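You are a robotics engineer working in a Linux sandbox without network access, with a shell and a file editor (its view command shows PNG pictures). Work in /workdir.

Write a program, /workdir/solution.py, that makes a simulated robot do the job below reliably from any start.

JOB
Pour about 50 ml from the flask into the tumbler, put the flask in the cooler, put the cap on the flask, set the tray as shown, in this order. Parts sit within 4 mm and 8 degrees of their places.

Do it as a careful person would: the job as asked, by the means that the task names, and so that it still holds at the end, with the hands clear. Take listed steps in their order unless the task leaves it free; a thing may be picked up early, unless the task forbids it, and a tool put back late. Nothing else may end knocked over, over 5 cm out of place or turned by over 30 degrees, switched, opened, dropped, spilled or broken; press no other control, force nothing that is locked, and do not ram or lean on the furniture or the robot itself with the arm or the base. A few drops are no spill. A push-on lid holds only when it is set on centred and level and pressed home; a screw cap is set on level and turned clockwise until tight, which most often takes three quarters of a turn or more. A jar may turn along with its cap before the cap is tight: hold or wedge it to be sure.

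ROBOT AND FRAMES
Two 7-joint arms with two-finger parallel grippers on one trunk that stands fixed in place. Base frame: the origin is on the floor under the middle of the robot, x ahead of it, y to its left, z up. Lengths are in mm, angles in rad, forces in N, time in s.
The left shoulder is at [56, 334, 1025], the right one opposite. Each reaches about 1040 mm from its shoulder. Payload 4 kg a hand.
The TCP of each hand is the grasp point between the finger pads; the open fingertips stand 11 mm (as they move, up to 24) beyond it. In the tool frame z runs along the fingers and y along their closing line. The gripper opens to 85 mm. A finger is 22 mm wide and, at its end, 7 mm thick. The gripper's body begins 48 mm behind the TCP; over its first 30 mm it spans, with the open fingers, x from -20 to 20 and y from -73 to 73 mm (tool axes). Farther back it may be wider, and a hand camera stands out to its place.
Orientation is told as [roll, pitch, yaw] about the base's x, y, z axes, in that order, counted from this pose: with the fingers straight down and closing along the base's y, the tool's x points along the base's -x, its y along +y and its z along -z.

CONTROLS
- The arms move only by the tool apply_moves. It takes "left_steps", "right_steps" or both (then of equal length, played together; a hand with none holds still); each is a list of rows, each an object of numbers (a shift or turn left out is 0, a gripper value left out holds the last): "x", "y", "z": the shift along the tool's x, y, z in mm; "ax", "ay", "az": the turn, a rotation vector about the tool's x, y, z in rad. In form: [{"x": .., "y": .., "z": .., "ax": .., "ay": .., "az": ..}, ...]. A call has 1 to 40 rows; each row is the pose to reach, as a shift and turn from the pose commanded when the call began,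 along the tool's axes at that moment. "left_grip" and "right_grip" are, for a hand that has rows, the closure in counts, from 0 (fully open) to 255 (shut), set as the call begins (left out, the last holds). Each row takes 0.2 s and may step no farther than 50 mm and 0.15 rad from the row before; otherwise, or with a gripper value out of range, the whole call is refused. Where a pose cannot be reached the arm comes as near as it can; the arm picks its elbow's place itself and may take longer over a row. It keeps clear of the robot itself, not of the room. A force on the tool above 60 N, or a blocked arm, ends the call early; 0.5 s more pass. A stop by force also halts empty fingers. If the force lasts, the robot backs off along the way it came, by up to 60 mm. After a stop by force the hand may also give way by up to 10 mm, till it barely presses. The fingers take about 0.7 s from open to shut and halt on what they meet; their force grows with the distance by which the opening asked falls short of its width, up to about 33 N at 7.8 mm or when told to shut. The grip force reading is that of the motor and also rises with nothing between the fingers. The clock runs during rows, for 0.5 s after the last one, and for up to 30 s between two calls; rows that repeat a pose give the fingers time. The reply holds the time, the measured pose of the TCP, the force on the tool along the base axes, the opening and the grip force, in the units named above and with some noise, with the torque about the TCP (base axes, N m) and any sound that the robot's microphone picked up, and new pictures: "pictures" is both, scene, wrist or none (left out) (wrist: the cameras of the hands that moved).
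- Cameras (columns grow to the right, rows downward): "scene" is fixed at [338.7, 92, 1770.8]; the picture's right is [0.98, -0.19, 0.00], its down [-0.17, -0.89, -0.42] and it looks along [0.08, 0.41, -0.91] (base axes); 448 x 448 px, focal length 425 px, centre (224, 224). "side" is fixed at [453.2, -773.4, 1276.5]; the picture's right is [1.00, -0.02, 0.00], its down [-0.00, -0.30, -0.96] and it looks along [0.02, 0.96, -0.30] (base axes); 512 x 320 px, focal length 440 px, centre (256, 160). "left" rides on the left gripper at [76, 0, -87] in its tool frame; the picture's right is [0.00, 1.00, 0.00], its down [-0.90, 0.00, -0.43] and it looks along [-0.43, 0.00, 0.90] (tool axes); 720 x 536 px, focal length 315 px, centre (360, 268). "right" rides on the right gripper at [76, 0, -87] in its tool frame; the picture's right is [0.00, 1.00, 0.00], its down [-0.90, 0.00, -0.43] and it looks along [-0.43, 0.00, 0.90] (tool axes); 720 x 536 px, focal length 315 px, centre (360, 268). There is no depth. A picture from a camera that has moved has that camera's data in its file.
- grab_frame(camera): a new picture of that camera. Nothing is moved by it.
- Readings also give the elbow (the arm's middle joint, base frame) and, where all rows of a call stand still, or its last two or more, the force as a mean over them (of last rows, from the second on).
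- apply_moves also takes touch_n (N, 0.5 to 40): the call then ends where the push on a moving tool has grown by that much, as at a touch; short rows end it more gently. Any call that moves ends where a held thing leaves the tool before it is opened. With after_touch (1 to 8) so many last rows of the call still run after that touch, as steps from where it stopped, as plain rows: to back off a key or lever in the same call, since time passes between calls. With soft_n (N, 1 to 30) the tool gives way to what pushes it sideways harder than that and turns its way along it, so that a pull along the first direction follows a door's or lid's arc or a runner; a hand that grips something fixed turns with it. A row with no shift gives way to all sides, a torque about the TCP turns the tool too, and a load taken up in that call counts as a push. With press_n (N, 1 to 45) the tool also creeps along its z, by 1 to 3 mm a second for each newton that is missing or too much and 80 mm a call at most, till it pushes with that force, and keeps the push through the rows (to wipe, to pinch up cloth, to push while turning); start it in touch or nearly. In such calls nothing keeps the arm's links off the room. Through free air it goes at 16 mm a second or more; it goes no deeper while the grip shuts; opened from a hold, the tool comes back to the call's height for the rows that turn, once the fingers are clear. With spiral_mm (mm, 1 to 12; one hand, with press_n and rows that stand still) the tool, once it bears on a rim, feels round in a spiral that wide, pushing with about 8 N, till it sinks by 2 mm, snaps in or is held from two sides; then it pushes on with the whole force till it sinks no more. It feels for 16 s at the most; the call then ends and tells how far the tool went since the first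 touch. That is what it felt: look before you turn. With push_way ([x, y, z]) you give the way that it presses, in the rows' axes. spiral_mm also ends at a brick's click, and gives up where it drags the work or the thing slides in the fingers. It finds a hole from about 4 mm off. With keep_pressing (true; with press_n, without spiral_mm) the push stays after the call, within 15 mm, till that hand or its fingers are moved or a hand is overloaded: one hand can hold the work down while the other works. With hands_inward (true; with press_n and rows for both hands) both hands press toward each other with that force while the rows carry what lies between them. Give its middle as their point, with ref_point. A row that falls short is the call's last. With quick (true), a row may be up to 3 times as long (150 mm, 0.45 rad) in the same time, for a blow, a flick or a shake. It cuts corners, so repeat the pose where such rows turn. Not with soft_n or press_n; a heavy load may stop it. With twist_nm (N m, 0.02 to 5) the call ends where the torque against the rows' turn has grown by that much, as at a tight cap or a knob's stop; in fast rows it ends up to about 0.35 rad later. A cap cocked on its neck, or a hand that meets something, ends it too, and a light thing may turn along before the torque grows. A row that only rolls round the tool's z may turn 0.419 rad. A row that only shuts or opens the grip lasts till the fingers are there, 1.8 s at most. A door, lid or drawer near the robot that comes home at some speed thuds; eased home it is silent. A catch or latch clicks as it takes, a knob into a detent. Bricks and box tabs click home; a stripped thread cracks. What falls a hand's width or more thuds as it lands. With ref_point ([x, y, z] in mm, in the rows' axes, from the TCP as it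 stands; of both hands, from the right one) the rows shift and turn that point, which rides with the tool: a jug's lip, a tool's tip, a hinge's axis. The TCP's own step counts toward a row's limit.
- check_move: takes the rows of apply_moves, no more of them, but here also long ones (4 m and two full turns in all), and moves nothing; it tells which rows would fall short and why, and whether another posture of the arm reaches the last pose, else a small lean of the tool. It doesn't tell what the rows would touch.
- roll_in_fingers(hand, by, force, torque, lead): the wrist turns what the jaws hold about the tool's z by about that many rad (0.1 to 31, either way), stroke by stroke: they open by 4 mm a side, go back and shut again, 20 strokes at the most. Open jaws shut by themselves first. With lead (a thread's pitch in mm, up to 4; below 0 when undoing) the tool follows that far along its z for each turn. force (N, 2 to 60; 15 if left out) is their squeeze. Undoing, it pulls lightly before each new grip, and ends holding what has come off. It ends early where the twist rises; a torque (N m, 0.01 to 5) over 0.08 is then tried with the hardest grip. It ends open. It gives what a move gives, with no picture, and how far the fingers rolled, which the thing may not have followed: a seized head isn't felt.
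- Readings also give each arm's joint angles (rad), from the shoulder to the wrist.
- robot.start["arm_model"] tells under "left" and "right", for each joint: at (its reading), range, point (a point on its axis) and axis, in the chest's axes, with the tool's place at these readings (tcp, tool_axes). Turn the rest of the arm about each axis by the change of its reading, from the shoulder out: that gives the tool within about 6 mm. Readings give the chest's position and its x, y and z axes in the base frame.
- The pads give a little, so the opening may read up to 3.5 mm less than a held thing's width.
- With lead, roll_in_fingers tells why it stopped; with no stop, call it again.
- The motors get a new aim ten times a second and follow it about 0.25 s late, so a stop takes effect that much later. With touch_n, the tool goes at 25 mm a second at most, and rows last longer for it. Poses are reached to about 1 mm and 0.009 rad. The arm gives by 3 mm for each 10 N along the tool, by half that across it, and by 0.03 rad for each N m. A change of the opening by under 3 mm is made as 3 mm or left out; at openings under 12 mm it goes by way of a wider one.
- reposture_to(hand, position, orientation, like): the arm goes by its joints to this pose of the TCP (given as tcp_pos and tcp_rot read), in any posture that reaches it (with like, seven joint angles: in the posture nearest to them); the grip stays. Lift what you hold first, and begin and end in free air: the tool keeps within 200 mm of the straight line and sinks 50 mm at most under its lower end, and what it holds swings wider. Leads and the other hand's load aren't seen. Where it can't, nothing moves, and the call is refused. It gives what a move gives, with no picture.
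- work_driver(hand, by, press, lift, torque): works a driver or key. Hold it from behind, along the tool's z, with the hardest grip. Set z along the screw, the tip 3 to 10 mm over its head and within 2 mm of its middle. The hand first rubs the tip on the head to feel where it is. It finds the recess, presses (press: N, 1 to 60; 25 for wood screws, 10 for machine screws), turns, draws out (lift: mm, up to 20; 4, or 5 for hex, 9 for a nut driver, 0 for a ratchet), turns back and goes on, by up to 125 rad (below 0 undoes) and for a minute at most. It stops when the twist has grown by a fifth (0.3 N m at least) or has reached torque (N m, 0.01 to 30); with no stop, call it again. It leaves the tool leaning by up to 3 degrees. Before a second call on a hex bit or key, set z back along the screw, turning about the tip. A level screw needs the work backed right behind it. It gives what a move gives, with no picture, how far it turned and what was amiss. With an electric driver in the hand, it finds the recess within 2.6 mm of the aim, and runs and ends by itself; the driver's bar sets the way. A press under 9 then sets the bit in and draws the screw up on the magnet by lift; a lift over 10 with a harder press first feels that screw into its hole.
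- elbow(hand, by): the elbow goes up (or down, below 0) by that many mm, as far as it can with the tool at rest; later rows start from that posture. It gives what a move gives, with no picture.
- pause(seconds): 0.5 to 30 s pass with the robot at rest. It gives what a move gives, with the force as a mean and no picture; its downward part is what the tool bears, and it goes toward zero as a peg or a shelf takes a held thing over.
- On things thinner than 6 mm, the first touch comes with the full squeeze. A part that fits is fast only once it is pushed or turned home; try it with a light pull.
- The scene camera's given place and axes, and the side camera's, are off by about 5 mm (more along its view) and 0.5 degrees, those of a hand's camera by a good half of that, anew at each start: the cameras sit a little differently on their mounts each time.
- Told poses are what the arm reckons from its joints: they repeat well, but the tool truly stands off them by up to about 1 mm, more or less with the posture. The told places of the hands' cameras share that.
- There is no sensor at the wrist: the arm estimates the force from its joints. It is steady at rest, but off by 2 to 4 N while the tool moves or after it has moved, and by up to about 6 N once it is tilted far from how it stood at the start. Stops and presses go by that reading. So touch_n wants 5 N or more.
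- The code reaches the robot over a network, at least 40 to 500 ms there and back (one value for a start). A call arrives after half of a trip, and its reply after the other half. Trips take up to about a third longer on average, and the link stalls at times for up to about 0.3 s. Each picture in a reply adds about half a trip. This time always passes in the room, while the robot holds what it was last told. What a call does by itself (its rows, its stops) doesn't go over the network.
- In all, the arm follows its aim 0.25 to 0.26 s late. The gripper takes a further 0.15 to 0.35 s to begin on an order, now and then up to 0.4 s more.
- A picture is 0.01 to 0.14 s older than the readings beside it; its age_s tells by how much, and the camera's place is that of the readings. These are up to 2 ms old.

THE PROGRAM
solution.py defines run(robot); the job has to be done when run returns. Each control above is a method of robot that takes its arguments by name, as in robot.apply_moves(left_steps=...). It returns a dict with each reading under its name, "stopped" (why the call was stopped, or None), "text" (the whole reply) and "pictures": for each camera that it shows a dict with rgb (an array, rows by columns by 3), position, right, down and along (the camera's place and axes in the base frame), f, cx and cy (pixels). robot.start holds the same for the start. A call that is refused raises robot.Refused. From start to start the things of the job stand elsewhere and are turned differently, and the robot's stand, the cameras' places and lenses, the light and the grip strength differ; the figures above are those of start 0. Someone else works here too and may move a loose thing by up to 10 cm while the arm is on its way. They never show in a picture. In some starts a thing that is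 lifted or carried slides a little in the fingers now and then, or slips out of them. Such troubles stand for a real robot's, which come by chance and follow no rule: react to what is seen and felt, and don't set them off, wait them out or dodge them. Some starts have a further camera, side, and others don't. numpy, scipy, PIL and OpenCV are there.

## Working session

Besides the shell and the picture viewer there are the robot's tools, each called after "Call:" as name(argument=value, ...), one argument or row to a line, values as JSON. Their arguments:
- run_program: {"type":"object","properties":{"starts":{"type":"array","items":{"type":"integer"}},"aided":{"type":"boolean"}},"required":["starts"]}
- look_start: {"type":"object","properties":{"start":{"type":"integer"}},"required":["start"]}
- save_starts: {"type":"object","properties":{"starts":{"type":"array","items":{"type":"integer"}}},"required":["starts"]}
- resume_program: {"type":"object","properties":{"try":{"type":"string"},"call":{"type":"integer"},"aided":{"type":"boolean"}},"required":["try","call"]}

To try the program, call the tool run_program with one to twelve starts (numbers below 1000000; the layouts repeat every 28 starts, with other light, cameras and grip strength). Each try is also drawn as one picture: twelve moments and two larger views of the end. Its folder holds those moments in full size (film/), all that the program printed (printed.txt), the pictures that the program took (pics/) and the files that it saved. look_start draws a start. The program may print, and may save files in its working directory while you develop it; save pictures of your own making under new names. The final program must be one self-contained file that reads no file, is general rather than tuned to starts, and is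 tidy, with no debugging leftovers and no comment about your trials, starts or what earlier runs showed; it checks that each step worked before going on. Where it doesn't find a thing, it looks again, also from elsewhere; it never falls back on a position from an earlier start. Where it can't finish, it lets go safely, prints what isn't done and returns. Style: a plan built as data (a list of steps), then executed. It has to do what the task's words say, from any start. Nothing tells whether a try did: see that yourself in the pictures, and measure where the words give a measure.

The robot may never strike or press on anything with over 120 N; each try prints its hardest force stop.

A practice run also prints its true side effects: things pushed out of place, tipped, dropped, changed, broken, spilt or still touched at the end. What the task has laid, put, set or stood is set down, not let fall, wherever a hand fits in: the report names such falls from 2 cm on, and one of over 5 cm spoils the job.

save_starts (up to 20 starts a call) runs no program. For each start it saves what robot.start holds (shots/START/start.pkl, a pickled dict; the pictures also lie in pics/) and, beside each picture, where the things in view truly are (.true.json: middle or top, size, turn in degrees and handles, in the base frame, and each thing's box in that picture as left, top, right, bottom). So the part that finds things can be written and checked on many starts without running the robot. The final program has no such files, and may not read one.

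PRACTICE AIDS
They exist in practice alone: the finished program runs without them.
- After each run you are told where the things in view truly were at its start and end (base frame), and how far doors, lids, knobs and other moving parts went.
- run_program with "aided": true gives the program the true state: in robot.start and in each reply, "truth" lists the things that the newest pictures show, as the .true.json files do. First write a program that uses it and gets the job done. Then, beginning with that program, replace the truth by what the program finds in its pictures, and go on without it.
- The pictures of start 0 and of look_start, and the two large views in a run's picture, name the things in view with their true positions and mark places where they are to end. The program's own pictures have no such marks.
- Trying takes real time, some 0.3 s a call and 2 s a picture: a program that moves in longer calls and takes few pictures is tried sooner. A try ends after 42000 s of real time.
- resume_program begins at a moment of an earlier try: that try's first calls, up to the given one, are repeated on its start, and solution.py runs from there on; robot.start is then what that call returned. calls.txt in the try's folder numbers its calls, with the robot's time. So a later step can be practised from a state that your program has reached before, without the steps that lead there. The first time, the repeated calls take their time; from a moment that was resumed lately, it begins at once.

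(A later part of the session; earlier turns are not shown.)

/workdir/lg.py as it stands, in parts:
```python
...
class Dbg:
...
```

```bash
cd /workdir && cat src/f_scene.py src/h_pour.py
```

```text
# ---------------------------------------------------------------- keeping track of the things

# What stands on the table besides the block, the easiest to tell first.
LOOSE = ("cup", "pot", "cap", "lid", "saucer", "saucer", "tumbler", "flask", "picks")
# What stands in the block, and where.
IN_BLOCK = (("handle", (-18, 0, 5)), ("stirrer", (22, -24, 5)), ("stirrer", (22, 24, 5)))


def stands(body):
    """Whether a loose thing is upright on the table or in the block."""
    return tilt_of(body.pose) < 0.07 and body.pos[2] < TABLE + (7 if body.kind in dict(IN_BLOCK) else 2.5)


class Scene:
    """Where everything is, and the looking that keeps this true."""

    def __init__(self, robot):
        self.robot = robot
        state = dict(robot.start, sounds="")
        self.arms = [Arm(robot, state, name) for name in ("left", "right")]
        self.workers = self.arms
        self.tray = self.table = self.leaflet = self.room = None
        self.loose, self.seated = [], {}
        self.level = self.juice = 0.0
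        self.source = None

    @property
    def ahead(self):
        """The heading from the tray's near side to its far side."""
        return yaw_of(self.tray.pose) + np.pi / 2

    def things(self, *without):
        bodies = [self.tray, self.leaflet, *self.loose, *self.seated.values()]
        return [body for body in bodies if body and body not in without]

    def nearest(self, kind):
        """The loose thing of that kind that is nearest to the tray."""
        if not any(body.kind == kind for body in self.loose):
            self.find_fallen(kind, self.tray.pos)
        return min((body for body in self.loose if body.kind == kind), key=lambda body: gap(body.pose, self.tray.pose))

    def arm_for(self, spot):
        return min(self.workers, key=lambda arm: np.linalg.norm(arm.shoulder - spot))

    def obstacles(self, *without):
        return self.things(*without) + [self.room]

    def go(self, arm, goal, opening=None, then=()):
        """Take the hand, and what it holds, to the goal on a clear way, such that it can go on through `then`."""
        for other in self.arms:
            if other is not arm and gap(other.pose, other.home) > 20:
                self.rest(other)
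        if arm.wound and not arm.held:
            self.rest(arm)
        self.travel(arm, goal, opening, then)

    def travel(self, arm, goal, opening=None, then=()):
        arm.lift_elbow()
        points = arm.bulk(max(arm.opening, opening or 0), arm.held)
        routes = arm.routes(goal, points, self.obstacles(), apply(self.tray.pose, (0, -150, 0)))
        legs = next((legs for legs in routes if arm.can_follow([*sum(legs, []), goal, *then])), None)
        if legs is None:
            arm.shunned += [goal, *then]
            raise NoWay("there is no clear way for the hand")
        pace = (30.0, 0.1, 2) if arm.held else (45.0, 0.13, 1)
        reply = arm.follow(legs, *pace, opening=opening)
        if reply["stopped"] or stride(arm.pose, goal, 8, 0.04) > 1:
            raise Trouble(f"the hand did not arrive ({reply['stopped'] or 'out of reach'})")

    def rest(self, arm):
        """Raise an empty hand till its way home is clear, and take it there."""
        for _ in range(6):
            poses = [arm.pose_at(joints) for joints in arm.way_home(0.05)]
            if arm.pose[2, 3] > TABLE + 200 and clearance(poses, arm.bulk(), self.obstacles(), 40) >= 40:
                with contextlib.suppress(Trouble):
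                    return arm.go_home()
            else:
                higher = raised(arm.aim, max(60, TABLE + 210 - arm.aim[2, 3]))
                self.travel(arm, arm.within_reach(shifted(higher, -30 * self.tray.pose[:3, 1])))
        raise Trouble("there is no clear way home for the hand")

    def holder(self):
        return next((arm for arm in self.arms if arm.held), None)

    def look(self, spot, distance, heading=None, arms=None, slant=0.2):
        """A picture of the spot from about that far, and not from where the hand is now; only with empty hands."""
        if self.holder():
            raise Trouble("there is no looking round with a thing in the hand")
        choices = [(cost + gap(arm.pose, pose) / 1500 + 3 * (gap(arm.pose, pose) < 45), arm, pose)
                   for arm in arms or self.workers for cost, pose in arm.vantages(spot, distance, heading, slant)]
        free = (choice for choice in sorted(choices, key=first)
                if clearance(choice[2:], choice[1].bulk(85), self.obstacles()) >= 14)
        for _, arm, pose in itertools.islice(free, 6):
            with contextlib.suppress(NoWay):
                self.go(arm, pose, 85.0)
                return arm.view()
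        raise Trouble("there is no free place to look from")

    def look_round(self, spot, distance):
        """Pictures of the spot from above and from three sides."""
        arm = self.arm_for(spot)
        own = np.arctan2(*(spot - arm.shoulder)[1::-1])
        return [self.look(spot, distance, own + turn, [arm], slant)
                for turn, slant in ((0, 0.0), (1.4, 0.9), (0, 0.9), (-1.4, 0.9))]

    def look_aside(self, arm):
        """Pictures of the table beside the tray, on each side that this arm is the nearest to."""
        return [self.look(apply(self.tray.pose, (side * 310, y, 0)), 360, self.ahead + side * turn, [arm])
                for side in (1, -1) if arm is self.arm_for(apply(self.tray.pose, (side * 300, 0, 0)))
                for y, turn in ((-50, 0.6), (130, -0.6))]

    def spot_tray(self):
        """The tray, roughly: by the scene camera before and after the arms go home, or else by the hands' cameras."""
        camera = Camera()
        views = [View(self.robot.start["pictures"]["scene"], camera)]
        for arm in sorted(self.arms, key=lambda arm: gap(arm.pose, arm.home)):
            arm.go_home()
        views.append(View(self.robot.grab_frame(camera="scene")["pictures"]["scene"], camera))
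        for arm, inward in [(None, 0), *itertools.product(self.arms, (0.0, 0.7, 1.3))]:
            if arm:
                swing = -UP * inward * np.sign(arm.shoulder[1])
                lookout = arm.within_reach(turned(turned(arm.home, arm.home[:3, 1] * -0.5, arm.home[:3, 3] + UP * 310),
                                                  swing, arm.shoulder))
                arm.move(lookout, 40)
                views = [arm.view()]
                arm.move(arm.home, 40)
            learn_grey(views)
            merit, tray = max((search("tray", [view], upright(520, 0, TABLE), (330, 700), np.arange(36) * np.pi / 36)[0]
                               for view in views), key=first)
            if merit > 0.42:
                facing_away = tray.pose[:2, 1] @ tray.pos[:2] > 0
                return tray if facing_away else tray.at(tray.pose @ upright(0, 0, 0, np.pi))
        raise Trouble("the tray is not to be seen")

    def survey(self):
        """Find the tray, calibrate the hands' cameras on it, and find the rest."""
        for arm in self.arms if self.tray else ():
            self.rest(arm)
            arm.camera = Camera()
        self.tray, self.leaflet, self.loose = self.spot_tray(), None, []
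        self.room = make("unexplored", self.tray.pose)
        reach = {arm: np.linalg.norm((arm.shoulder - self.tray.pos)[:2]) for arm in self.arms}
        self.workers = [arm for arm in self.arms if reach[arm] <= max(800, min(reach.values()))]
        views = []
        for arm in self.workers:
            own = np.arctan2(*(self.tray.pos - arm.shoulder)[1::-1])
            views += [self.look(self.tray.pos, 320, own + turn, [arm]) for turn in (1.3, 0, -1.3)]
            views += self.look_aside(arm)
        learn_grey(views, apply(self.tray.pose, [(side * x, y, 0) for side in (1, -1)
                                                 for x in range(180, 401, 20) for y in range(-120, 101, 20)]))
        rough = search("tray", views, self.tray.pose, (40, 40), np.linspace(-0.09, 0.09, 13))[0][1]
        self.tray, backing = calibrate(rough, views)
        if backing < 0.6:
            raise Trouble("the tray does not look as it should")
        turns = np.linspace(-0.28, 0.28, 29)
        self.table = search("table", views, self.tray.pose @ upright(0, 50, 0), (90, 90), turns)[0][1]
        leaflet = search("leaflet", views, self.tray.pose @ upright(0, 140, 0), (130, 70), turns)[0][1]
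        self.leaflet = fit(leaflet, views, (4, 4, 0, 0, 0, 0.03), [self.tray], reach=8.0)[0]
        block = self.find("block", views)
        self.loose += [make(kind, block.pose @ upright(*place)) for kind, place in IN_BLOCK]
        for kind in LOOSE:
            self.find(kind, views)
        self.room = make("neighbours", self.table.pose)

    def recognise(self, kind, views, middle, half):
        """Enter the thing among the loose ones if the views show it."""
        found = candidates("juice" if kind == "flask" else kind, views, middle, half, self.things())
        if not found or found[0][1] < 0.33 or found[0][0] + 2 * found[0][1] < 1.35:
            return None
        body = found[0][2]
        if kind == "flask":
            self.level = body.pos[2] - TABLE
            body = filled_flask(raised(body.pose, -self.level), self.level)
        self.loose.append(body)
        return body

    def find(self, kind, views=(), near=None):
        """Search the views, then new ones from round the place given, then new ones of the whole table."""
        whole = self.table.pose, (445, 210)
        stations = [(apply(self.table.pose, (x, y, 0)), whole)
                    for x, y in ((330, -110), (330, 110), (0, -150), (-330, -110), (-330, 110))]
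        if near is not None:
            stations.insert(0, (near, (upright(*near[:2], TABLE), (130, 130))))
        body = views and self.recognise(kind, views, *whole)
        for spot, region in stations:
            if not body:
                views = [self.look(spot, 330, yaw_of(self.table.pose) + np.pi / 2 + turn) for turn in (0.9, 0, -0.9)]
                body = self.recognise(kind, views, *region)
        if not body:
            raise Trouble(f"the {kind} is not to be seen")
        return body

    def find_perched(self, kind, near):
        """The vessel, if it stands about that place on the tray or on a saucer, maybe on a rim."""
        if (np.abs(unapply(self.tray.pose, near)[:2]) > (145, 90)).any():
            return None
        views = self.look_round(near + UP * 50, 280)
        poses = [upright(*near + by, yaw_of(self.tray.pose))
                 for by in itertools.product((-10, 0, 10), (-10, 0, 10), (FLOOR, FLOOR + 12))]
        body, backing = max((fit(make(kind, pose), views, (5, 5, 2, 0.08, 0.08, 0.05), self.things(),
                                 pivot=apply(pose, (0, 0, 60)), reach=8.0) for pose in poses), key=second)
        if backing < 0.55:
            return None
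        self.loose.append(body)
        return body

    def find_fallen(self, kind, near):
        """Look for a thing that may lie any way round: about that place, and then all over the table."""
        if kind not in HUES:
            below = np.array([*near[:2], TABLE])
            return self.find_perched(kind, below) or self.find(kind, near=below)
        spots = [apply(self.table.pose, (x, y, 0)) for x in (-345, -115, 115, 345) for y in (-110, 80)]
        for spot in [near, *sorted(spots, key=lambda spot: np.linalg.norm(spot - near))]:
            views = self.look_round(np.array([*spot[:2], TABLE + 40]), 350)
            merit, rough = fallen(kind, views, spot, self.table, self.things())
            if merit > 0.55:
                self.loose.append(rough)
                views = views[::2] + self.look_round(rough.middle, 260)
                self.loose.remove(rough)
                merit, body = fallen(kind, views, rough.middle, self.table, self.things())
                if merit > 0.72:
                    self.loose.append(body)
                    return body
        raise Trouble(f"the {kind} is not to be seen")

    def move_tray(self, pose):
        change = pose @ inverse(self.tray.pose)
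        for body in (self.tray, *self.seated.values()):
            body.pose = change @ body.pose

    def refit_tray(self, view, *others):
        """Correct the tray's place, and that of all that sits on it, by a close picture."""
        others = [*self.things(self.tray), *others]
        if len(Trace(view, self.tray, others, 1)) < 40:
            return None
        for reach in (2.5, 9.0):
            sigma = (0.6 * reach, 0.6 * reach, 0.5, 0, 0, 0.0005 * reach ** 2)
            tray, backing = fit(self.tray, [view], sigma, others, reach=reach)
            if backing > 0.5:
                return self.move_tray(tray.pose)
        raise Trouble("the tray is not seen where it was")

    def confirm(self, body, views, reach=4.0, least=0.38):
        """Correct a resting thing's place by close pictures; tells whether it is there."""
        turn = {"flask": 0.05, "handle": 0.02, "block": 0.02}.get(body.kind, 0)
        tilt = {"stirrer": 0.02, "handle": 0.01}.get(body.kind, 0)
        sigma, pivot = (2.5, 2.5, 0.4, tilt, tilt, turn), body.pos
        if tilt_of(body.pose) > 0.1:
            sigma, pivot = (1.0, 1.0, 0.4, 0.003, 0.003, 0.015), body.middle
        found, backing = fit(body, views, sigma, self.things(body), pivot=pivot, reach=reach)
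        if backing > least:
            body.pose = found.pose
        return backing > least

    def find_again(self, body):
        """Look for a loose thing that is no longer where it was; what stood in the block is sought with the block."""
        block = self.nearest("block")
        group = [other for other in self.loose if gap(other.pose, block.pose) < 40 and stands(other)]
        if body in group:
            self.loose = [other for other in self.loose if other not in group]
            change = self.find("block", near=block.pos).pose @ inverse(block.pose)
            for other in group:
                other.pose = change @ other.pose
            self.loose += [other for other in group if other is not block]
            if body is block or self.confirm(body, [self.look(body.middle, 300, slant=0.6)], least=0.3):
                return
        self.loose.remove(body)
        if stands(body) and body not in group:
            self.find(body.kind, near=body.pos)
        else:
            self.find_fallen(body.kind, body.middle)

    def review(self):
        """Look over the tray and the loose things, and find anew those that have been moved or have fallen."""
        views = [self.look(self.tray.pos, 400, self.ahead + turn) for turn in (0.8, 0, -0.8)]
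        if support([Trace(view, self.tray, self.things(self.tray), 3) for view in views]) < 0.5:
            rough = search("tray", views, self.tray.pose, (120, 120), np.linspace(-0.6, 0.6, 41))[0][1]
            tray, backing = fit(rough, views, (6, 6, 0, 0, 0, 0.04), reach=12.0)
            if backing > 0.4:
                self.move_tray(tray.pose)
        views += [view for arm in self.workers for view in self.look_aside(arm)]
        for body in list(self.loose):
            chosen = best_views(body, views, self.things(body), 2)
            if body in self.loose and not self.confirm(body, chosen, least=0.33 if stands(body) else 0.6):
                self.find_again(body)


# ---------------------------------------------------------------- pouring

LIP = np.array([12.5, 0.0, 138.0])
RIM = 68.0
FLASK_INSIDE = [Prism(3, 90, 7.5, half=(16, 16)), Prism(90, 116, 25, 12.5), Prism(116, 138, 12.5)]
TUMBLER_INSIDE = Prism(8, RIM, 21.35, 25.07)
LOOKING = 0.25
AWKWARD = 1.6
TILTS = (LOOKING, 0.55, 0.9, 1.1, 1.3, 1.5, 1.68)


@functools.cache
def flask_cells():
    """Points that fill the flask, one for each 8 cubic millimetres."""
    grid = np.mgrid[-23.5:24:1, -23:24:2, 4:138:4].reshape(3, -1).T
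    return grid[np.min([part.distance(grid) for part in FLASK_INSIDE], axis=0) <= 0]


def brimming_tilt(ml):
    """The tilt at which that much juice reaches the flask's lip."""
    tilts = np.linspace(1.8, 0.9, 46)
    kept = [((LIP - flask_cells()) @ (-np.sin(tilt), 0, np.cos(tilt)) > 0).sum() * 0.008 for tilt in tilts]
    return np.interp(ml, kept, tilts)


def head_for(ml):
    """How many ml must stand above the lip for that many to run over it, as over a weir, in one dip."""
    return 7.8 + (ml + np.sqrt(ml ** 2 + 110 * ml)) / 2


def juice_in(tumbler, view):
    """The ml in the tumbler, from the height at which the edge of the juice shows through its mouth."""
    levels = np.arange(TUMBLER_INSIDE.z0, 54, 0.25)
    dark = np.clip((view.camera.grey - view.tones) @ (1, -1, 0), 0, 1.1).astype(np.float32)
    contrast = []
    for level in levels:
        rings = apply(tumbler.pose, [TUMBLER_INSIDE.ring(level, inset) for inset in (1.2, 0.5, -0.5, -1.2)])
        edge = rings.mean(0)
        mouth = edge + (view.eye - edge) * (RIM - level) / (view.eye[2] - edge[:, 2:])
        seen = np.linalg.norm((mouth - tumbler.pos)[:, :2], axis=1) < 23
        change = (0.5, 0.5, -0.5, -0.5) @ view.sample(dark, view.project(rings))
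        contrast.append(change[seen].sum() / (seen.sum() + 4))
    level = levels[np.argmax(contrast)]
    area = np.pi * TUMBLER_INSIDE.radius((level + levels[0]) / 2) ** 2
    return area * (level - levels[0]) / 1000 if max(contrast) > 0.2 else 0.0


def pouring_pose(held, tumbler, heading, floor, tilt):
    """The hand's pose that tilts the flask toward the tumbler.

    Near upright the flask is high and well back, where the camera looks into the tumbler. Then its lip
    comes over the tumbler, as low as it can while its foot stays `floor` above the table.
    """
    floor = np.interp(tilt, (LOOKING, 1.1), (85, floor))
    height = max(RIM + 9, floor + LIP[2] * np.cos(tilt) + (25 - LIP[0]) * np.sin(tilt))
    back = np.interp(tilt, (LOOKING, 0.9), (95, 5))
    lip = upright(*tumbler.pos, heading) @ frame((-back, 0, height), (0, tilt, 0))
    return lip @ frame(-LIP) @ inverse(held.pose)


class Job(Handler):
    """The handling, and the pouring."""

    def plan_pouring(self, arm, held, spot, *without):
        """The cost of the best way to pour into the tumbler at that pose, and the hand's poses at TILTS."""
        tumbler = make("tumbler", spot)
        options = [[pouring_pose(held, tumbler, heading, floor, tilt) for tilt in TILTS]
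                   for heading in np.arange(24) * np.pi / 12 for floor in (22, 45)]
        obstacles = self.obstacles(self.nearest("tumbler"), *without) + [tumbler]
        return self.cheapest(arm, options, arm.bulk(50, held), obstacles, tumbler.pos[None] + UP * RIM)

    def take_flask(self, step):
        """Pick up the flask; before that, stand the tumbler elsewhere if there is no good way to pour where it is."""
        def later_cost(flask, arm, held, most=np.inf):
            pouring = self.plan_pouring(arm, held, self.nearest("tumbler").pose, flask)[0]
            return self.plan_seating(arm, held, step.then, flask)[0] + pouring if pouring < most else np.inf

        flask, tumbler = self.nearest("flask"), self.nearest("tumbler")
        if not self.plan_grasp(flask, functools.partial(later_cost, flask, most=AWKWARD)):
            arm = self.arm_for(flask.pos)
            _, width, poses = next(grasps(flask))
            held = gripped(flask, poses[0], width)
            _, spot = min([(0.0, tumbler.pose), *self.free_spots(tumbler)],
                          key=lambda option: option[0] + self.plan_pouring(arm, held, option[1], flask)[0])
            if spot is not tumbler.pose:
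                self.set_aside("tumbler", spot)
        self.juice = self.gauge_flask()
        return self.take("flask", later_cost)

    def gauge_flask(self):
        """Measure from two sides how high the juice stands in the flask; gives its ml."""
        for _ in range(3):
            flask = self.nearest("flask")
            arm = self.arm_for(flask.pos)
            own = np.arctan2(*(flask.pos - arm.shoulder)[1::-1])
            views = [self.look(flask.pos + UP * 60, 250, own + turn, [arm], 1.0) for turn in (0.9, -0.9)]
            tops = [make("juice", raised(flask.pose, self.level + more)) for more in (0, -16, 16)]
            juice, backing = max((fit(top, views, (5, 5, 8, 0, 0, 0.08), self.things(flask), reach=10.0)
                                  for top in tops), key=second)
            if backing > 0.35:
                self.level = juice.pos[2] - TABLE
                self.loose[self.loose.index(flask)] = filled_flask(raised(juice.pose, -self.level), self.level)
                return 2.16 * (self.level - FLASK_INSIDE[0].z0)
            self.find_again(flask)
        raise Trouble("the juice in the flask is not to be seen")

    def aim_flask(self, arm):
        """Bring the flask to the tumbler; gives the hand's pose for each tilt, and the ml in the tumbler."""
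        for _ in range(4):
            tumbler = self.nearest("tumbler")
            planned, poses = tumbler.pose, self.plan_pouring(arm, arm.held, tumbler.pose)[1]
            if poses is None:
                raise Trouble("there is no room to pour")
            self.go(arm, poses[0], then=poses[1:])
            view = self.watch(arm)
            if not self.confirm(tumbler, [view], 8.0, 0.45):
                break
            if gap(planned, tumbler.pose) < 5:
                floor = round(apply(poses[3] @ arm.held.pose, (25, 0, 0))[2] - TABLE)
                heading = heading_of(poses[0] @ arm.held.pose @ frame(rot=(np.pi, 0, 0)))
                return functools.partial(pouring_pose, arm.held, tumbler, heading, floor), juice_in(tumbler, view)
        raise Trouble("the tumbler is not seen where it was")

    def dip(self, arm, pose_at, brimming, steepest):
        """Tilt the flask past the brim, hold it for two seconds, and raise it briskly."""
        ready = min(1.3, brimming - 0.1)
        reply = arm.follow([[pose_at(tilt) for tilt in np.linspace(LOOKING, ready, 14)[1:]]], 15.0, 0.06)
        if not reply["stopped"] and stride(arm.pose, pose_at(ready), 4, 0.03) < 1:
            tilts = [*np.linspace(ready, steepest, 11)[1:], *[steepest] * 10, *np.linspace(steepest, 1.0, 10)[1:]]
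            arm.play([pose_at(tilt) for tilt in tilts])
            ready = 1.0
        self.check_hold(arm)
        arm.follow([[pose_at(tilt) for tilt in np.linspace(ready, LOOKING, 10)[1:]]], 15.0, 0.06)

    def pour(self, step):
        """Pour in dips, the first a little short of what is wanted, and measure the tumbler after each."""
        arm = self.holder() or self.take_flask(step)
        pose_at, poured = self.aim_flask(arm)
        for _ in range(5):
            if poured > 0.93 * step.ml:
                break
            kept = self.juice - head_for(step.ml - poured if poured else 0.85 * step.ml)
            self.dip(arm, pose_at, brimming_tilt(self.juice), brimming_tilt(kept))
            before, (pose_at, poured) = poured, self.aim_flask(arm)
            gone = max(0.0, poured - before)
            self.juice = min(self.juice + 20, kept + head_for(gone)) - gone
        if poured < 0.86 * step.ml:
            raise Trouble(f"only {poured:.0f} ml have gone in")
        print(f"The tumbler holds about {poured:.0f} ml.")
```

Call:
run_program(
  starts=[10,8],
  aided=true,
)

```text
start 10: the program ran to its end; ended at 1176 s after 638 calls; force stops 0; side effects: none; picture: runs/026_start10/film.png
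truly, at the start (base frame, mm): flask middle [527.0, -320.0, 809.0], turned -179.0 degrees; tumbler middle [533.0, -241.0, 774.0], turned -3.0 degrees; cooler top [660.0, -97.0, 748.0], turned 90.0 degrees; bamboo drinks tray middle [620.0, -45.0, 760.0], turned -90.0 degrees; wooden saucer middle [477.0, 100.0, 748.0], turned -19.0 degrees; wooden saucer middle [579.0, 157.0, 748.0], turned -63.0 degrees; blue tea cup middle [789.0, 286.0, 774.0], turned 130.0 degrees; drink stirrer middle [576.0, 270.0, 799.0], turned -90.0 degrees; drink stirrer middle [624.0, 270.0, 799.0], turned -90.0 degrees; smoked plum pot middle [613.0, -265.0, 758.0], turned 71.0 degrees; toothpick pot middle [557.0, -398.0, 769.0], turned -167.0 degrees; wooden pot lid middle [782.0, -380.0, 755.0], turned 98.0 degrees; carrying handle middle [600.0, 310.0, 833.0], turned -90.0 degrees; cap middle [493.0, -453.0, 748.0], turned -117.0 degrees; handle divider middle [560.0, -545.0, 809.0], turned -90.0 degrees; scrubbing brush middle [415.0, -570.0, 779.0], turned -90.0 degrees
truly, at the end (base frame, mm): flask middle [658.0, -95.0, 817.0], turned 89.0 degrees; tumbler middle [579.0, 54.0, 794.0], turned 11.0 degrees; cooler top [660.0, -97.0, 748.0], turned 90.0 degrees; bamboo drinks tray middle [620.0, -45.0, 760.0], turned -90.0 degrees; wooden saucer middle [579.0, 54.0, 756.0], turned 17.0 degrees; wooden saucer middle [662.0, 52.0, 756.0], turned -63.0 degrees; blue tea cup middle [662.0, 53.0, 794.0], turned 100.0 degrees; drink stirrer middle [596.0, -9.0, 802.0], turned -5.0 degrees; drink stirrer middle [644.0, -8.0, 802.0], turned 180.0 degrees; smoked plum pot middle [580.0, -145.0, 766.0], turned 115.0 degrees; toothpick pot middle [668.0, -160.0, 777.0], turned -62.0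 degrees; wooden pot lid middle [580.0, -145.0, 793.0], turned -140.0 degrees; carrying handle middle [620.0, -45.0, 836.0], turned -90.0 degrees; handle divider middle [560.0, -545.0, 809.0], turned -90.0 degrees; scrubbing brush middle [415.0, -570.0, 779.0], turned -90.0 degrees; folded blue t-shirt middle [435.0, 536.0, 770.0], turned -89.0 degrees
The tumbler holds about 50 ml.
flip cap on the flask 104
cap on the flask: flipped; trying again
  found cap 138 [688.0, 236.0, 748.0] 0 ([687.0, 236.0, 748.0], 0)
flip far saucer 221
far saucer: flipped; trying again
  found saucer 270 [649.0, -480.0, 748.0] 0 ([649.0, -480.0, 748.0], 0)
flip lid on the pot 444
lid on the pot: flipped; trying again
  found lid 487 [603.0, -349.0, 755.0] 0 ([603.0, -350.0, 755.0], 0)
finding t 38 | ml0 | ml50 | juice int 33 | flask in  13 2.9 | cap on th 118 0.0 | far sauce 122 0.2 | near sauc 24 0.6 | cup on th 25 0.7 | tumbler o 24 0.3 | plum pot 33 0.3 | lid on th 109 0.0 | toothpick 21 0.5 | far stirr 24 0.7 | near stir 21 0.1 | handle 28 0.0

start 8: the program ran to its end; ended at 1660 s after 762 calls; force stops 0; side effects: none; picture: runs/026_start8/film.png
truly, at the start (base frame, mm): flask middle [118.0, -656.0, 809.0], turned -163.0 degrees; tumbler middle [378.0, -381.0, 774.0], turned 37.0 degrees; cooler top [470.0, -549.0, 748.0], turned 45.0 degrees; bamboo drinks tray middle [479.0, -484.0, 760.0], turned -135.0 degrees; wooden saucer middle [572.0, -290.0, 748.0], turned -147.0 degrees; wooden saucer middle [734.0, -146.0, 748.0], turned -156.0 degrees; blue tea cup middle [661.0, -359.0, 774.0], turned -20.0 degrees; drink stirrer middle [671.0, -256.0, 799.0], turned -135.0 degrees; drink stirrer middle [704.0, -290.0, 799.0], turned -135.0 degrees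; smoked plum pot middle [307.0, -638.0, 758.0], turned -123.0 degrees; toothpick pot middle [252.0, -536.0, 769.0], turned -65.0 degrees; wooden pot lid middle [211.0, -745.0, 755.0], turned 149.0 degrees; carrying handle middle [716.0, -245.0, 833.0], turned -135.0 degrees; leaflet middle [644.0, -631.0, 873.0], turned -134.0 degrees
truly, at the end (base frame, mm): flask middle [471.0, -549.0, 817.0], turned 46.0 degrees; tumbler middle [519.0, -386.0, 794.0], turned 51.0 degrees; cooler top [470.0, -549.0, 748.0], turned 45.0 degrees; bamboo drinks tray middle [479.0, -484.0, 760.0], turned -135.0 degrees; wooden saucer middle [578.0, -445.0, 756.0], turned -48.0 degrees; wooden saucer middle [521.0, -387.0, 756.0], turned -171.0 degrees; blue tea cup middle [578.0, -445.0, 794.0], turned -35.0 degrees; drink stirrer middle [671.0, -256.0, 799.0], turned -135.0 degrees; drink stirrer middle [704.0, -290.0, 799.0], turned -135.0 degrees; smoked plum pot middle [379.0, -525.0, 766.0], turned -64.0 degrees; toothpick pot middle [252.0, -536.0, 769.0], turned -65.0 degrees; wooden pot lid middle [601.0, -337.0, 757.0], turned 0.0 degrees; carrying handle middle [716.0, -245.0, 833.0], turned -135.0 degrees; cap middle [471.0, -549.0, 881.0], turned 38.0 degrees; leaflet middle [644.0, -631.0, 873.0], turned -134.0 degrees
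juice into the tumbler: there is no clear way for the hand; trying again
The tumbler holds about 48 ml.
flip cap on the flask 94
cap on the flask: flipped; trying again
  found cap 143 [415.0, -655.0, 748.0] 0 ([414.0, -654.0, 748.0], 0)
flip far saucer 209
far saucer: flipped; trying again
  found saucer 252 [272.0, -833.0, 748.0] 0 ([271.0, -832.0, 748.0], 0)
flip lid on the pot 397
lid on the pot: flipped; trying again
  found lid 439 [579.0, -293.0, 755.0] 180 ([578.0, -293.0, 755.0], 180)
  found lid 499 [579.0, -293.0, 755.0] 180 ([578.0, -293.0, 755.0], 180)
  found lid 539 [577.0, -291.0, 748.0] 149 ([578.0, -293.0, 755.0], 180)
  found lid 597 [619.0, -319.0, 757.0] 137 ([618.0, -318.0, 757.0], 137)
lid on the pot: there is no clear way for the hand; trying again
lid on the pot: the hand did not arrive (out of reach); trying again
  found lid 685 [608.0, -320.0, 757.0] 137 ([607.0, -319.0, 757.0], 137)
lid on the pot: the hand did not arrive (out of reach); trying again
lid on the pot: the hand did not arrive (out of reach); trying again
  found lid 754 [614.0, -323.0, 757.0] 137 ([613.0, -322.0, 757.0], 137)
Stopped: the hand did not arrive (out of reach). Not done: lid on the pot, toothpick pot, far stirrer, near stirrer, handle.
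finding t 24 | ml0 | ml40 | ml48 | juice int 42 | flask in  12 0.9 | cap on th 115 0.0 | far sauce 101 0.4 | near sauc 21 0.3 | cup on th 21 1.0 | tumbler o 21 0.8 | plum pot 21 0.8
```

```bash
cd /workdir && cat br.py && sed -n 595,765p runs/026_start8/calls.txt | cut -c1-200 | awk 'NR%1==0' | head -120
```

```text
from lg import *
def brief(r,a,b,name):
    D=Dbg(r); last=None
    for e in D.log[a:b]:
        by='/'.join([x for x in e['by'] if x not in('play','follow','call','view','<module>','<listcomp>','<genexpr>')][-3:])
        T=[(t['centre'],t['tilt']) for t in e['truth'] or () if name in t['name']]
        if e['control']=='check_move':
            if 'short' in e['tail'][0]: print(e['n'],e['arm'][0],by,e['tail'][0][:230].replace('\n',' '))
            continue
        if e['control']=='grab_frame' : 
            if T!=last and T: print('    T',T); last=T
            continue
        print(e['n'],e['arm'][0],by,e['control'][:5],e['pose'][:3,3].round().astype(int).tolist(),'q',np.round(e['q'],1).tolist(),str(e['extra'].get('stopped',''))[:40])
if __name__=='__main__': brief(sys.argv[1],int(sys.argv[2]),int(sys.argv[3]),sys.argv[4])
595 1261.8 s reposture_to
596 1262.1 s check_move
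597 1265.4 s apply_moves
598 1265.6 s grab_frame
599 1283.1 s elbow
600 1285.5 s check_move
601 1286.3 s check_move
602 1286.6 s check_move
603 1291.3 s apply_moves
604 1291.5 s grab_frame
605 1291.9 s check_move
606 1295.4 s apply_moves
607 1295.6 s grab_frame
608 1296.0 s check_move
609 1297.9 s apply_moves
610 1298.1 s grab_frame
611 1298.5 s check_move
612 1301.8 s apply_moves
613 1302.0 s grab_frame
614 1302.4 s check_move
615 1305.3 s apply_moves
616 1305.5 s grab_frame
617 1306.0 s check_move
618 1310.1 s apply_moves
619 1310.3 s grab_frame
620 1310.7 s check_move
621 1313.8 s apply_moves
622 1314.0 s grab_frame
623 1333.7 s check_move
624 1339.3 s apply_moves
625 1339.5 s grab_frame
626 1340.7 s apply_moves
627 1342.0 s apply_moves
628 1343.9 s apply_moves
629 1346.2 s elbow
630 1346.5 s check_move
631 1352.4 s apply_moves
632 1352.7 s check_move
633 1355.2 s apply_moves
634 1355.3 s grab_frame
635 1355.8 s check_move
636 1359.3 s apply_moves
637 1359.5 s grab_frame
638 1359.8 s check_move
639 1361.8 s apply_moves
640 1361.9 s grab_frame
641 1362.4 s check_move
642 1365.7 s apply_moves
643 1365.9 s grab_frame
644 1366.2 s check_move
645 1369.2 s apply_moves
646 1369.3 s grab_frame
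647 1369.8 s check_move
648 1373.9 s apply_moves
649 1374.1 s grab_frame
650 1374.5 s check_move
651 1377.6 s apply_moves
652 1377.8 s grab_frame
653 1378.5 s check_move
654 1381.5 s apply_moves
655 1381.7 s grab_frame
656 1382.1 s check_move
657 1385.7 s apply_moves
658 1385.9 s grab_frame
659 1386.3 s check_move
660 1390.6 s apply_moves
661 1391.0 s grab_frame
662 1391.4 s check_move
663 1394.9 s apply_moves
664 1395.1 s grab_frame
665 1401.3 s check_move
666 1405.2 s apply_moves
667 1405.4 s grab_frame
668 1405.8 s check_move
669 1408.6 s apply_moves
670 1408.8 s grab_frame
671 1412.8 s elbow
672 1413.0 s check_move
673 1417.0 s apply_moves
674 1417.2 s grab_frame
675 1421.5 s elbow
676 1421.8 s check_move
677 1423.8 s apply_moves
678 1426.7 s reposture_to
679 1429.3 s reposture_to
680 1433.0 s reposture_to
681 1438.8 s reposture_to
682 1443.7 s reposture_to
683 1446.9 s reposture_to
684 1447.2 s check_move
685 1450.6 s apply_moves
686 1450.8 s grab_frame
687 1474.5 s elbow
688 1474.8 s check_move
689 1480.3 s apply_moves
690 1482.5 s elbow
691 1482.8 s check_move
692 1487.5 s apply_moves
693 1487.8 s check_move
694 1490.9 s apply_moves
695 1491.1 s grab_frame
696 1491.5 s check_move
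697 1495.8 s apply_moves
698 1496.0 s grab_frame
699 1496.4 s check_move
700 1498.9 s apply_moves
701 1499.1 s grab_frame
702 1499.6 s check_move
703 1503.0 s apply_moves
704 1503.2 s grab_frame
705 1503.6 s check_move
706 1506.5 s apply_moves
707 1506.7 s grab_frame
708 1507.2 s check_move
709 1511.3 s apply_moves
710 1511.5 s grab_frame
711 1511.9 s check_move
712 1515.0 s apply_moves
713 1515.2 s grab_frame
714 1517.7 s elbow
```

```bash
cd /workdir && python br.py 026_start8 435 762 lid | grep -v "look_round\|look/go" | cut -c1-220 | head -100
```

```text
    T [([578.0, -293.0, 755.0], 180)]
439 r go/travel/lift_elbow elbow [495, -204, 867] q [1.1, 0.7, 0.5, 2.0, 0.8, 0.7, -2.2] 
462 r take/go/travel apply [579, -286, 796] q [0.2, 1.0, -0.5, 1.4, 1.0, 1.4, 0.6] 
464 r lay_anew/take/move apply [579, -286, 796] q [0.2, 1.0, -0.5, 1.4, 1.0, 1.4, 0.6] 
465 r lay_anew/take/move apply [579, -286, 796] q [0.2, 1.0, -0.5, 1.4, 1.0, 1.4, 0.6] stopped in row 3 (right hand): the force
466 r take/rise/move apply [579, -286, 796] q [0.2, 1.0, -0.5, 1.4, 1.0, 1.4, 0.6] 
473 r go/travel/lift_elbow elbow [487, -432, 969] q [-0.9, 0.5, -0.3, 1.9, -0.7, 1.1, 2.1] 
480 r go/rest/go_home repos [587, -356, 985] q [-0.1, 0.4, -0.5, 1.9, -2.0, -0.8, 0.7] 
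481 r go/rest/go_home repos [570, -608, 1129] q [-0.6, 0.1, -0.1, 2.0, -1.8, -0.0, 0.5] 
482 r go/rest/go_home repos [570, -607, 1129] q [-0.5, 0.1, -0.0, 2.0, -1.5, -0.0, 0.8] 
483 r go/rest/go_home repos [570, -607, 1129] q [-0.4, 0.1, 0.1, 2.0, -1.1, 0.0, 1.1] 
484 r go/rest/go_home repos [543, -592, 1092] q [-0.5, 0.2, 0.0, 1.6, -0.0, 0.8, 0.0] 
485 r go/rest/go_home repos [457, -545, 1127] q [-0.5, 0.3, 0.1, 1.2, -0.0, 1.6, 0.0] 
492 r go/travel/lift_elbow elbow [511, -395, 867] q [-0.8, 0.7, -0.2, 2.0, -0.9, 0.8, 2.3] 
499 r go/travel/lift_elbow elbow [496, -204, 867] q [1.1, 0.7, 0.4, 2.0, 0.9, 0.7, -2.3] 
501 r take/go/travel apply [579, -285, 796] q [0.1, 1.1, -0.7, 1.4, 1.1, 1.5, 0.5] 
    T [([578.0, -293.0, 755.0], 179)]
503 r lay_anew/take/move apply [579, -286, 796] q [0.1, 1.1, -0.7, 1.4, 1.1, 1.5, 0.5] 
504 r lay_anew/take/move apply [578, -286, 796] q [0.1, 1.1, -0.7, 1.4, 1.1, 1.5, 0.5] stopped in row 3 (right hand): the force
505 r take/rise/move apply [579, -287, 796] q [0.1, 1.1, -0.7, 1.4, 1.1, 1.5, 0.5] 
506 r go/travel/lift_elbow elbow [578, -287, 796] q [0.3, 1.0, -0.2, 1.4, 0.9, 1.3, 0.6] 
    T [([578.0, -293.0, 755.0], 180)]
513 r go/travel/lift_elbow elbow [486, -431, 970] q [-0.9, 0.5, -0.3, 1.9, -0.7, 1.1, 2.1] 
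520 r go/rest/go_home repos [587, -357, 984] q [-0.1, 0.4, -0.5, 1.9, -2.0, -0.8, 0.7] 
521 r go/rest/go_home repos [570, -608, 1128] q [-0.6, 0.1, -0.1, 2.0, -1.8, -0.0, 0.5] 
522 r go/rest/go_home repos [570, -607, 1128] q [-0.5, 0.1, -0.0, 2.0, -1.5, -0.0, 0.8] 
523 r go/rest/go_home repos [570, -607, 1129] q [-0.5, 0.1, 0.0, 2.0, -1.1, -0.0, 1.1] 
524 r go/rest/go_home repos [543, -592, 1092] q [-0.5, 0.2, 0.0, 1.6, -0.0, 0.8, 0.0] 
525 r go/rest/go_home repos [456, -545, 1126] q [-0.5, 0.3, 0.0, 1.2, -0.0, 1.6, 0.0] 
532 r go/travel/lift_elbow elbow [508, -396, 867] q [-0.8, 0.6, -0.2, 2.0, -1.0, 0.8, 2.4] 
539 r go/travel/lift_elbow elbow [492, -204, 867] q [1.0, 0.6, 0.4, 2.0, 0.9, 0.7, -2.3] 
541 r take/go/travel apply [576, -288, 795] q [1.1, 1.1, 1.2, 2.2, 0.9, -0.6, -1.7] 
543 r lay_anew/take/move apply [576, -288, 795] q [1.1, 1.1, 1.2, 2.2, 0.9, -0.6, -1.7] 
544 r lay_anew/take/move apply [575, -289, 767] q [1.1, 1.2, 1.2, 2.2, 0.9, -0.7, -1.7] 
546 r take/close_on/grip apply [575, -289, 767] q [1.1, 1.2, 1.2, 2.2, 0.9, -0.7, -1.7] 
547 r close_on/rise/move apply [575, -289, 784] q [1.1, 1.1, 1.2, 2.2, 0.9, -0.6, -1.7] 
    T [([579.0, -291.0, 773.0], 179)]
549 r go/travel/lift_elbow elbow [575, -289, 785] q [0.5, 0.8, 0.3, 2.2, -0.5, -0.4, 0.0] 
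551 r lay_anew/go/travel apply [622, -328, 840] q [0.1, 1.0, 0.7, 1.1, -0.8, 1.6, -0.5] 
552 r fetch/lay_anew/move apply [623, -328, 790] q [0.1, 1.1, 0.7, 1.1, -0.9, 1.5, -0.4] 
553 r fetch/lay_anew/move apply [623, -328, 774] q [0.1, 1.1, 0.7, 1.1, -0.9, 1.5, -0.4] stopped in row 15 (right hand): the forc
554 r lay_anew/release/grip apply [623, -327, 774] q [0.1, 1.1, 0.7, 1.1, -0.9, 1.5, -0.4] 
555 r lay_anew/release/move apply [623, -327, 803] q [0.1, 1.1, 0.7, 1.1, -0.9, 1.5, -0.5] 
556 r lay_anew/rise/move apply [623, -327, 848] q [0.1, 1.0, 0.7, 1.1, -0.8, 1.6, -0.5] 
    T [([618.0, -318.0, 757.0], 137)]
569 r go/rest/go_home repos [608, -380, 994] q [-0.2, 0.4, -0.5, 1.9, -1.9, -0.8, 0.8] 
570 r go/rest/go_home repos [570, -608, 1129] q [-0.5, 0.1, -0.1, 2.0, -1.8, -0.0, 0.6] 
571 r go/rest/go_home repos [570, -608, 1129] q [-0.5, 0.1, -0.0, 2.0, -1.5, -0.0, 0.9] 
572 r go/rest/go_home repos [570, -607, 1128] q [-0.5, 0.1, -0.0, 2.0, -1.2, 0.0, 1.2] 
573 r go/rest/go_home repos [543, -592, 1092] q [-0.5, 0.2, 0.0, 1.6, -0.0, 0.8, 0.0] 
574 r go/rest/go_home repos [456, -545, 1126] q [-0.5, 0.3, 0.0, 1.2, -0.0, 1.6, 0.0] 
581 r go/travel/lift_elbow elbow [520, -390, 869] q [-0.8, 0.6, -0.3, 2.2, -1.4, 0.5, 2.5] 
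585 r rest/travel/lift_elbow elbow [516, -253, 869] q [0.9, 0.6, 0.4, 2.2, -1.7, -0.5, 0.6] 
587 r go/rest/travel apply [495, -231, 950] q [0.8, 0.3, 0.1, 2.1, -2.0, -0.7, 1.0] 
588 r go/rest/go_home repos [580, -389, 1006] q [0.2, 0.2, 0.1, 2.1, -2.0, -0.4, 1.0] 
589 r go/rest/go_home repos [570, -608, 1129] q [-0.5, 0.1, -0.0, 2.0, -1.9, 0.0, 0.9] 
590 r go/rest/go_home repos [570, -607, 1129] q [-0.5, 0.1, 0.0, 2.0, -1.7, -0.0, 1.2] 
591 r go/rest/go_home repos [570, -607, 1129] q [-0.4, 0.1, 0.1, 2.0, -1.4, 0.0, 1.4] 
592 r go/rest/go_home repos [542, -592, 1091] q [-0.5, 0.2, 0.0, 1.6, -0.0, 0.8, 0.0] 
593 r go/rest/go_home repos [456, -545, 1126] q [-0.5, 0.3, 0.0, 1.2, -0.0, 1.6, 0.0] 
597 r go/travel/lift_elbow elbow [572, -206, 868] q [0.9, 0.8, 0.4, 1.5, 0.5, 1.0, -2.1] 
598 r go/travel/can_follow right hand would fall short: row 24, 25, 26, 27, 28 (row 24: joint 7 at its end (1 is at the shoulder); short by 1.0 mm and 0.593 rad; another posture of the arm reaches the last pose)
599 r go/travel/can_follow right hand would fall short: row 27, 28, 29, 30, 31 (row 27: joint 7 at its end (1 is at the shoulder); short by 2.0 mm and 0.576 rad; another posture of the arm reaches the last pose)
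622 r take/go/travel apply [617, -312, 802] q [-0.4, 1.0, -0.9, 1.4, 0.8, 1.1, 1.4] 
    T [([618.0, -318.0, 757.0], 139)]
624 r lay_anew/take/move apply [617, -312, 803] q [-0.4, 1.0, -0.9, 1.4, 0.8, 1.1, 1.4] 
625 r lay_anew/take/move apply [617, -312, 804] q [-0.4, 1.0, -0.9, 1.4, 0.8, 1.1, 1.4] stopped in row 3 (right hand): the force
626 r take/rise/move apply [618, -311, 805] q [-0.4, 1.0, -0.9, 1.4, 0.8, 1.1, 1.4] 
627 r go/travel/lift_elbow elbow [618, -312, 803] q [-0.1, 0.8, -0.2, 1.4, 0.2, 0.9, 1.8] 
    T [([607.0, -319.0, 757.0], 137)]
669 r go/travel/lift_elbow elbow [507, -398, 878] q [-0.9, 0.5, -0.3, 2.2, -1.4, 0.5, 2.5] 
673 r rest/travel/lift_elbow elbow [504, -260, 877] q [0.9, 0.5, 0.4, 2.2, -1.7, -0.5, 0.6] 
675 r go/rest/travel apply [482, -238, 950] q [0.9, 0.3, 0.2, 2.2, -2.0, -0.7, 1.0] 
676 r go/rest/go_home repos [573, -387, 1002] q [0.2, 0.2, 0.1, 2.1, -2.0, -0.4, 1.0] 
677 r go/rest/go_home repos [570, -608, 1128] q [-0.5, 0.1, 0.0, 2.0, -2.0, -0.0, 0.9] 
678 r go/rest/go_home repos [570, -607, 1129] q [-0.5, 0.1, 0.0, 2.0, -1.7, 0.0, 1.2] 
679 r go/rest/go_home repos [570, -607, 1128] q [-0.5, 0.1, 0.0, 2.0, -1.4, -0.0, 1.4] 
680 r go/rest/go_home repos [542, -592, 1092] q [-0.5, 0.2, 0.0, 1.6, -0.0, 0.8, 0.0] 
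681 r go/rest/go_home repos [456, -545, 1127] q [-0.5, 0.3, 0.0, 1.2, -0.0, 1.6, 0.0] 
685 r go/travel/lift_elbow elbow [560, -213, 878] q [0.8, 0.8, 0.3, 1.6, 0.6, 1.1, -2.1] 
687 r take/go/travel apply [615, -312, 803] q [-0.4, 1.0, -0.9, 1.4, 0.8, 1.1, 0.5] 
688 r go/travel/lift_elbow elbow [614, -312, 803] q [-0.1, 0.8, -0.3, 1.4, 0.3, 0.9, 0.9] 
    T [([613.0, -322.0, 757.0], 137)]
712 r go/travel/lift_elbow elbow [737, -358, 998] q [-0.2, 0.8, -0.3, 0.9, 0.2, 1.2, -0.1] 
719 r go/travel/lift_elbow elbow [509, -452, 970] q [-0.9, 0.5, -0.2, 1.8, -0.8, 1.1, 2.1] 
726 r go/rest/go_home repos [604, -380, 994] q [-0.2, 0.4, -0.5, 1.9, -1.9, -0.8, 0.7] 
727 r go/rest/go_home repos [570, -608, 1129] q [-0.6, 0.1, -0.0, 2.0, -1.8, 0.0, 0.6] 
728 r go/rest/go_home repos [570, -608, 1129] q [-0.5, 0.1, -0.0, 2.0, -1.5, -0.0, 0.9] 
729 r go/rest/go_home repos [570, -607, 1128] q [-0.5, 0.1, -0.0, 2.0, -1.2, -0.0, 1.2] 
730 r go/rest/go_home repos [543, -592, 1091] q [-0.5, 0.2, 0.0, 1.6, -0.0, 0.8, 0.0] 
731 r go/rest/go_home repos [456, -545, 1126] q [-0.5, 0.3, 0.0, 1.2, -0.0, 1.6, 0.0] 
738 r go/travel/lift_elbow elbow [514, -395, 869] q [-0.8, 0.6, -0.2, 2.2, -1.4, 0.6, 2.5] 
742 r rest/travel/lift_elbow elbow [512, -256, 870] q [0.9, 0.6, 0.4, 2.2, -1.7, -0.5, 0.6] 
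744 r go/rest/travel apply [490, -235, 950] q [0.8, 0.3, 0.2, 2.2, -2.0, -0.7, 1.0] 
745 r go/rest/go_home repos [577, -390, 1005] q [0.2, 0.2, 0.1, 2.1, -2.0, -0.4, 1.0] 
746 r go/rest/go_home repos [570, -608, 1129] q [-0.5, 0.1, 0.0, 2.0, -2.0, 0.0, 0.9] 
747 r go/rest/go_home repos [570, -607, 1129] q [-0.5, 0.1, 0.0, 2.0, -1.7, -0.0, 1.2] 
748 r go/rest/go_home repos [570, -607, 1128] q [-0.5, 0.1, 0.0, 2.0, -1.4, -0.0, 1.4] 
749 r go/rest/go_home repos [543, -592, 1091] q [-0.5, 0.2, 0.1, 1.6, -0.0, 0.8, 0.0] 
750 r go/rest/go_home repos [457, -545, 1126] q [-0.5, 0.3, 0.0, 1.2, -0.0, 1.6, 0.0] 
```

```bash
cd /workdir && cat lg.py | head -60; python - <<'E'
from lg import *
D=Dbg('026_start8')
for n in (462,464,465,466,622,624,625,626,687):
    e=D.log[n]
    print(n,e['by'][-4:],e['pose'][:3,3].round(1),'z',e['pose'][:3,2].round(2),'x',e['pose'][:3,0].round(2),{k:v for k,v in e['extra'].items()}, {k:e[k] for k in e if k in('force','width','F')})
print(D.log[462].keys())
E
```

```text
from dev import *
import sys
np.set_printoptions(precision=2)
class Dbg:
    def __init__(s,r):
        s.r=r; d=L(f'runs/{r}/dbg.pkl'); s.log,s.views,s.fits=d['log'],d['views'],d['fits']
    def view(s,i):
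        e=s.views[i]; c=Camera(); c.mount=e['mount']; c.grey=e['grey']; T=e['told']
        v=View(dict(rgb=cv2.imdecode(e['png'],1),position=T[:3,3],right=T[:3,0],down=T[:3,1],along=T[:3,2],f=e['f'],cx=e['centre'][0]+.5,cy=e['centre'][1]+.5),c,Body('hand',hand_parts(round(e['open'],1)),e['hand']))
        v.things=[s.body(k,p,e) for k,p in e['things']]; v.held=e['held'] and s.body(e['held'][0],e['hand']@e['held'][1],e); return v
    def body(s,k,p,e): return filled_flask(p,e['level']) if k=='flask' else make(k,p)
    def show(s,a,b):
        for e in s.log[a:b]:
            by=[x for x in e['by'] if x not in('play','follow','call','view','<module>')][-2:]
            o=f"{e['n']} {e['arm'][0]} {'/'.join(by)} "
            if e['control']=='grab_frame':
                i=[k for k,v in enumerate(s.views) if v['n']==e['n']]; o+=f'view{i}'
                for f in s.fits:
                    if f['views']==i: d=inverse(f['before'])@f['after']; o+=f" {f['kind']} {f['s']:.2f} {f['after'][:3,3]-f['before'][:3,3]} {np.degrees(np.linalg.norm(rotvec_of(d))):.1f}d"
            else: o+=f"{e['control'] if e['control']!='apply_moves' else ''} {e['opt'] or ''} {e['pose'][:3,3]} w{e['open']} F{e['force']} {e['extra'] or ''}"
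            print(o)
    def pics(s,idx,cols=3,sc=.9,crop=None,over=True):
        ims=[]
        for i in idx:
            v=s.view(i); F=[f for f in s.fits if f['views']==[i]]
            B=[s.body(f['kind'],f['after'],s.views[i]) for f in F if f['kind']!='tray'][-1:] if over else []
            im=overlay(v,B,[t for t in v.things if not B or gap(t.pose,B[0].pose)>9],sc=sc,crop=crop,flip=True); cv2.putText(im,str(i),(5,20),0,.7,(255,255,0),2); ims.append(im)
        grid(ims,cols)
if __name__=='__main__':
    D=Dbg(sys.argv[1]); a=list(map(int,sys.argv[2:]))
    for x,y in zip(a[::2],a[1::2]): D.show(x,y)
462 ['go', 'travel', 'follow', 'play'] [ 579.1 -286.2  795.9] z [-0.   -0.63 -0.78] x [ 0.    0.78 -0.63] {} {'force': [-0.3, -0.6, 2.4]}
464 ['take', 'move', 'follow', 'play'] [ 579.1 -286.2  795.9] z [-0.   -0.63 -0.78] x [ 0.    0.78 -0.63] {} {'force': [-1.1, -0.9, 4.8]}
465 ['take', 'move', 'follow', 'play'] [ 579.  -285.9  796. ] z [-0.   -0.63 -0.78] x [ 0.    0.78 -0.63] {'stopped': "stopped in row 3 (right hand): the force on the tool changed by as much as was asked; the commanded pose now lies on the row's line, as far along as the tool got", 'stopped in row 3 (right hand)': "the force on the tool changed by as much as was asked; the commanded pose now lies on the row's line, as far along as the tool got"} {'force': [-0.6, -0.5, 1.8]}
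466 ['rise', 'move', 'follow', 'play'] [ 579.1 -285.9  795.9] z [-0.   -0.63 -0.78] x [ 0.    0.78 -0.63] {} {'force': [-0.3, -0.9, 2.9]}
622 ['go', 'travel', 'follow', 'play'] [ 616.9 -311.6  801.6] z [ 0. -0. -1.] x [-0.44  0.9  -0.  ] {} {'force': [-4.1, -0.9, 15.0]}
624 ['take', 'move', 'follow', 'play'] [ 617.3 -311.6  802.6] z [ 0. -0. -1.] x [-0.43  0.9  -0.  ] {} {'force': [-4.6, -1.3, 27.3]}
625 ['take', 'move', 'follow', 'play'] [ 617.2 -311.6  803.7] z [ 0. -0. -1.] x [-0.44  0.9  -0.  ] {'stopped': "stopped in row 3 (right hand): the force on the tool changed by as much as was asked; the commanded pose now lies on the row's line, as far along as the tool got", 'stopped in row 3 (right hand)': "the force on the tool changed by as much as was asked; the commanded pose now lies on the row's line, as far along as the tool got"} {'force': [-1.5, -0.5, 4.8]}
626 ['rise', 'move', 'follow', 'play'] [ 618.  -311.1  804.8] z [ 0.01  0.01 -1.  ] x [-0.44  0.9   0.  ] {} {'force': [-1.9, -0.7, 18.4]}
687 ['go', 'travel', 'follow', 'play'] [ 614.7 -311.6  803.1] z [ 0.01 -0.   -1.  ] x [0.42 0.91 0.  ] {} {'force': [1.3, 1.5, 13.9]}
dict_keys(['aim', 'steps', 'n', 'arm', 'control', 'opt', 'rows', 't', 'pose', 'open', 'force', 'q', 'extra', 'tail', 'truth', 'by'])
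```

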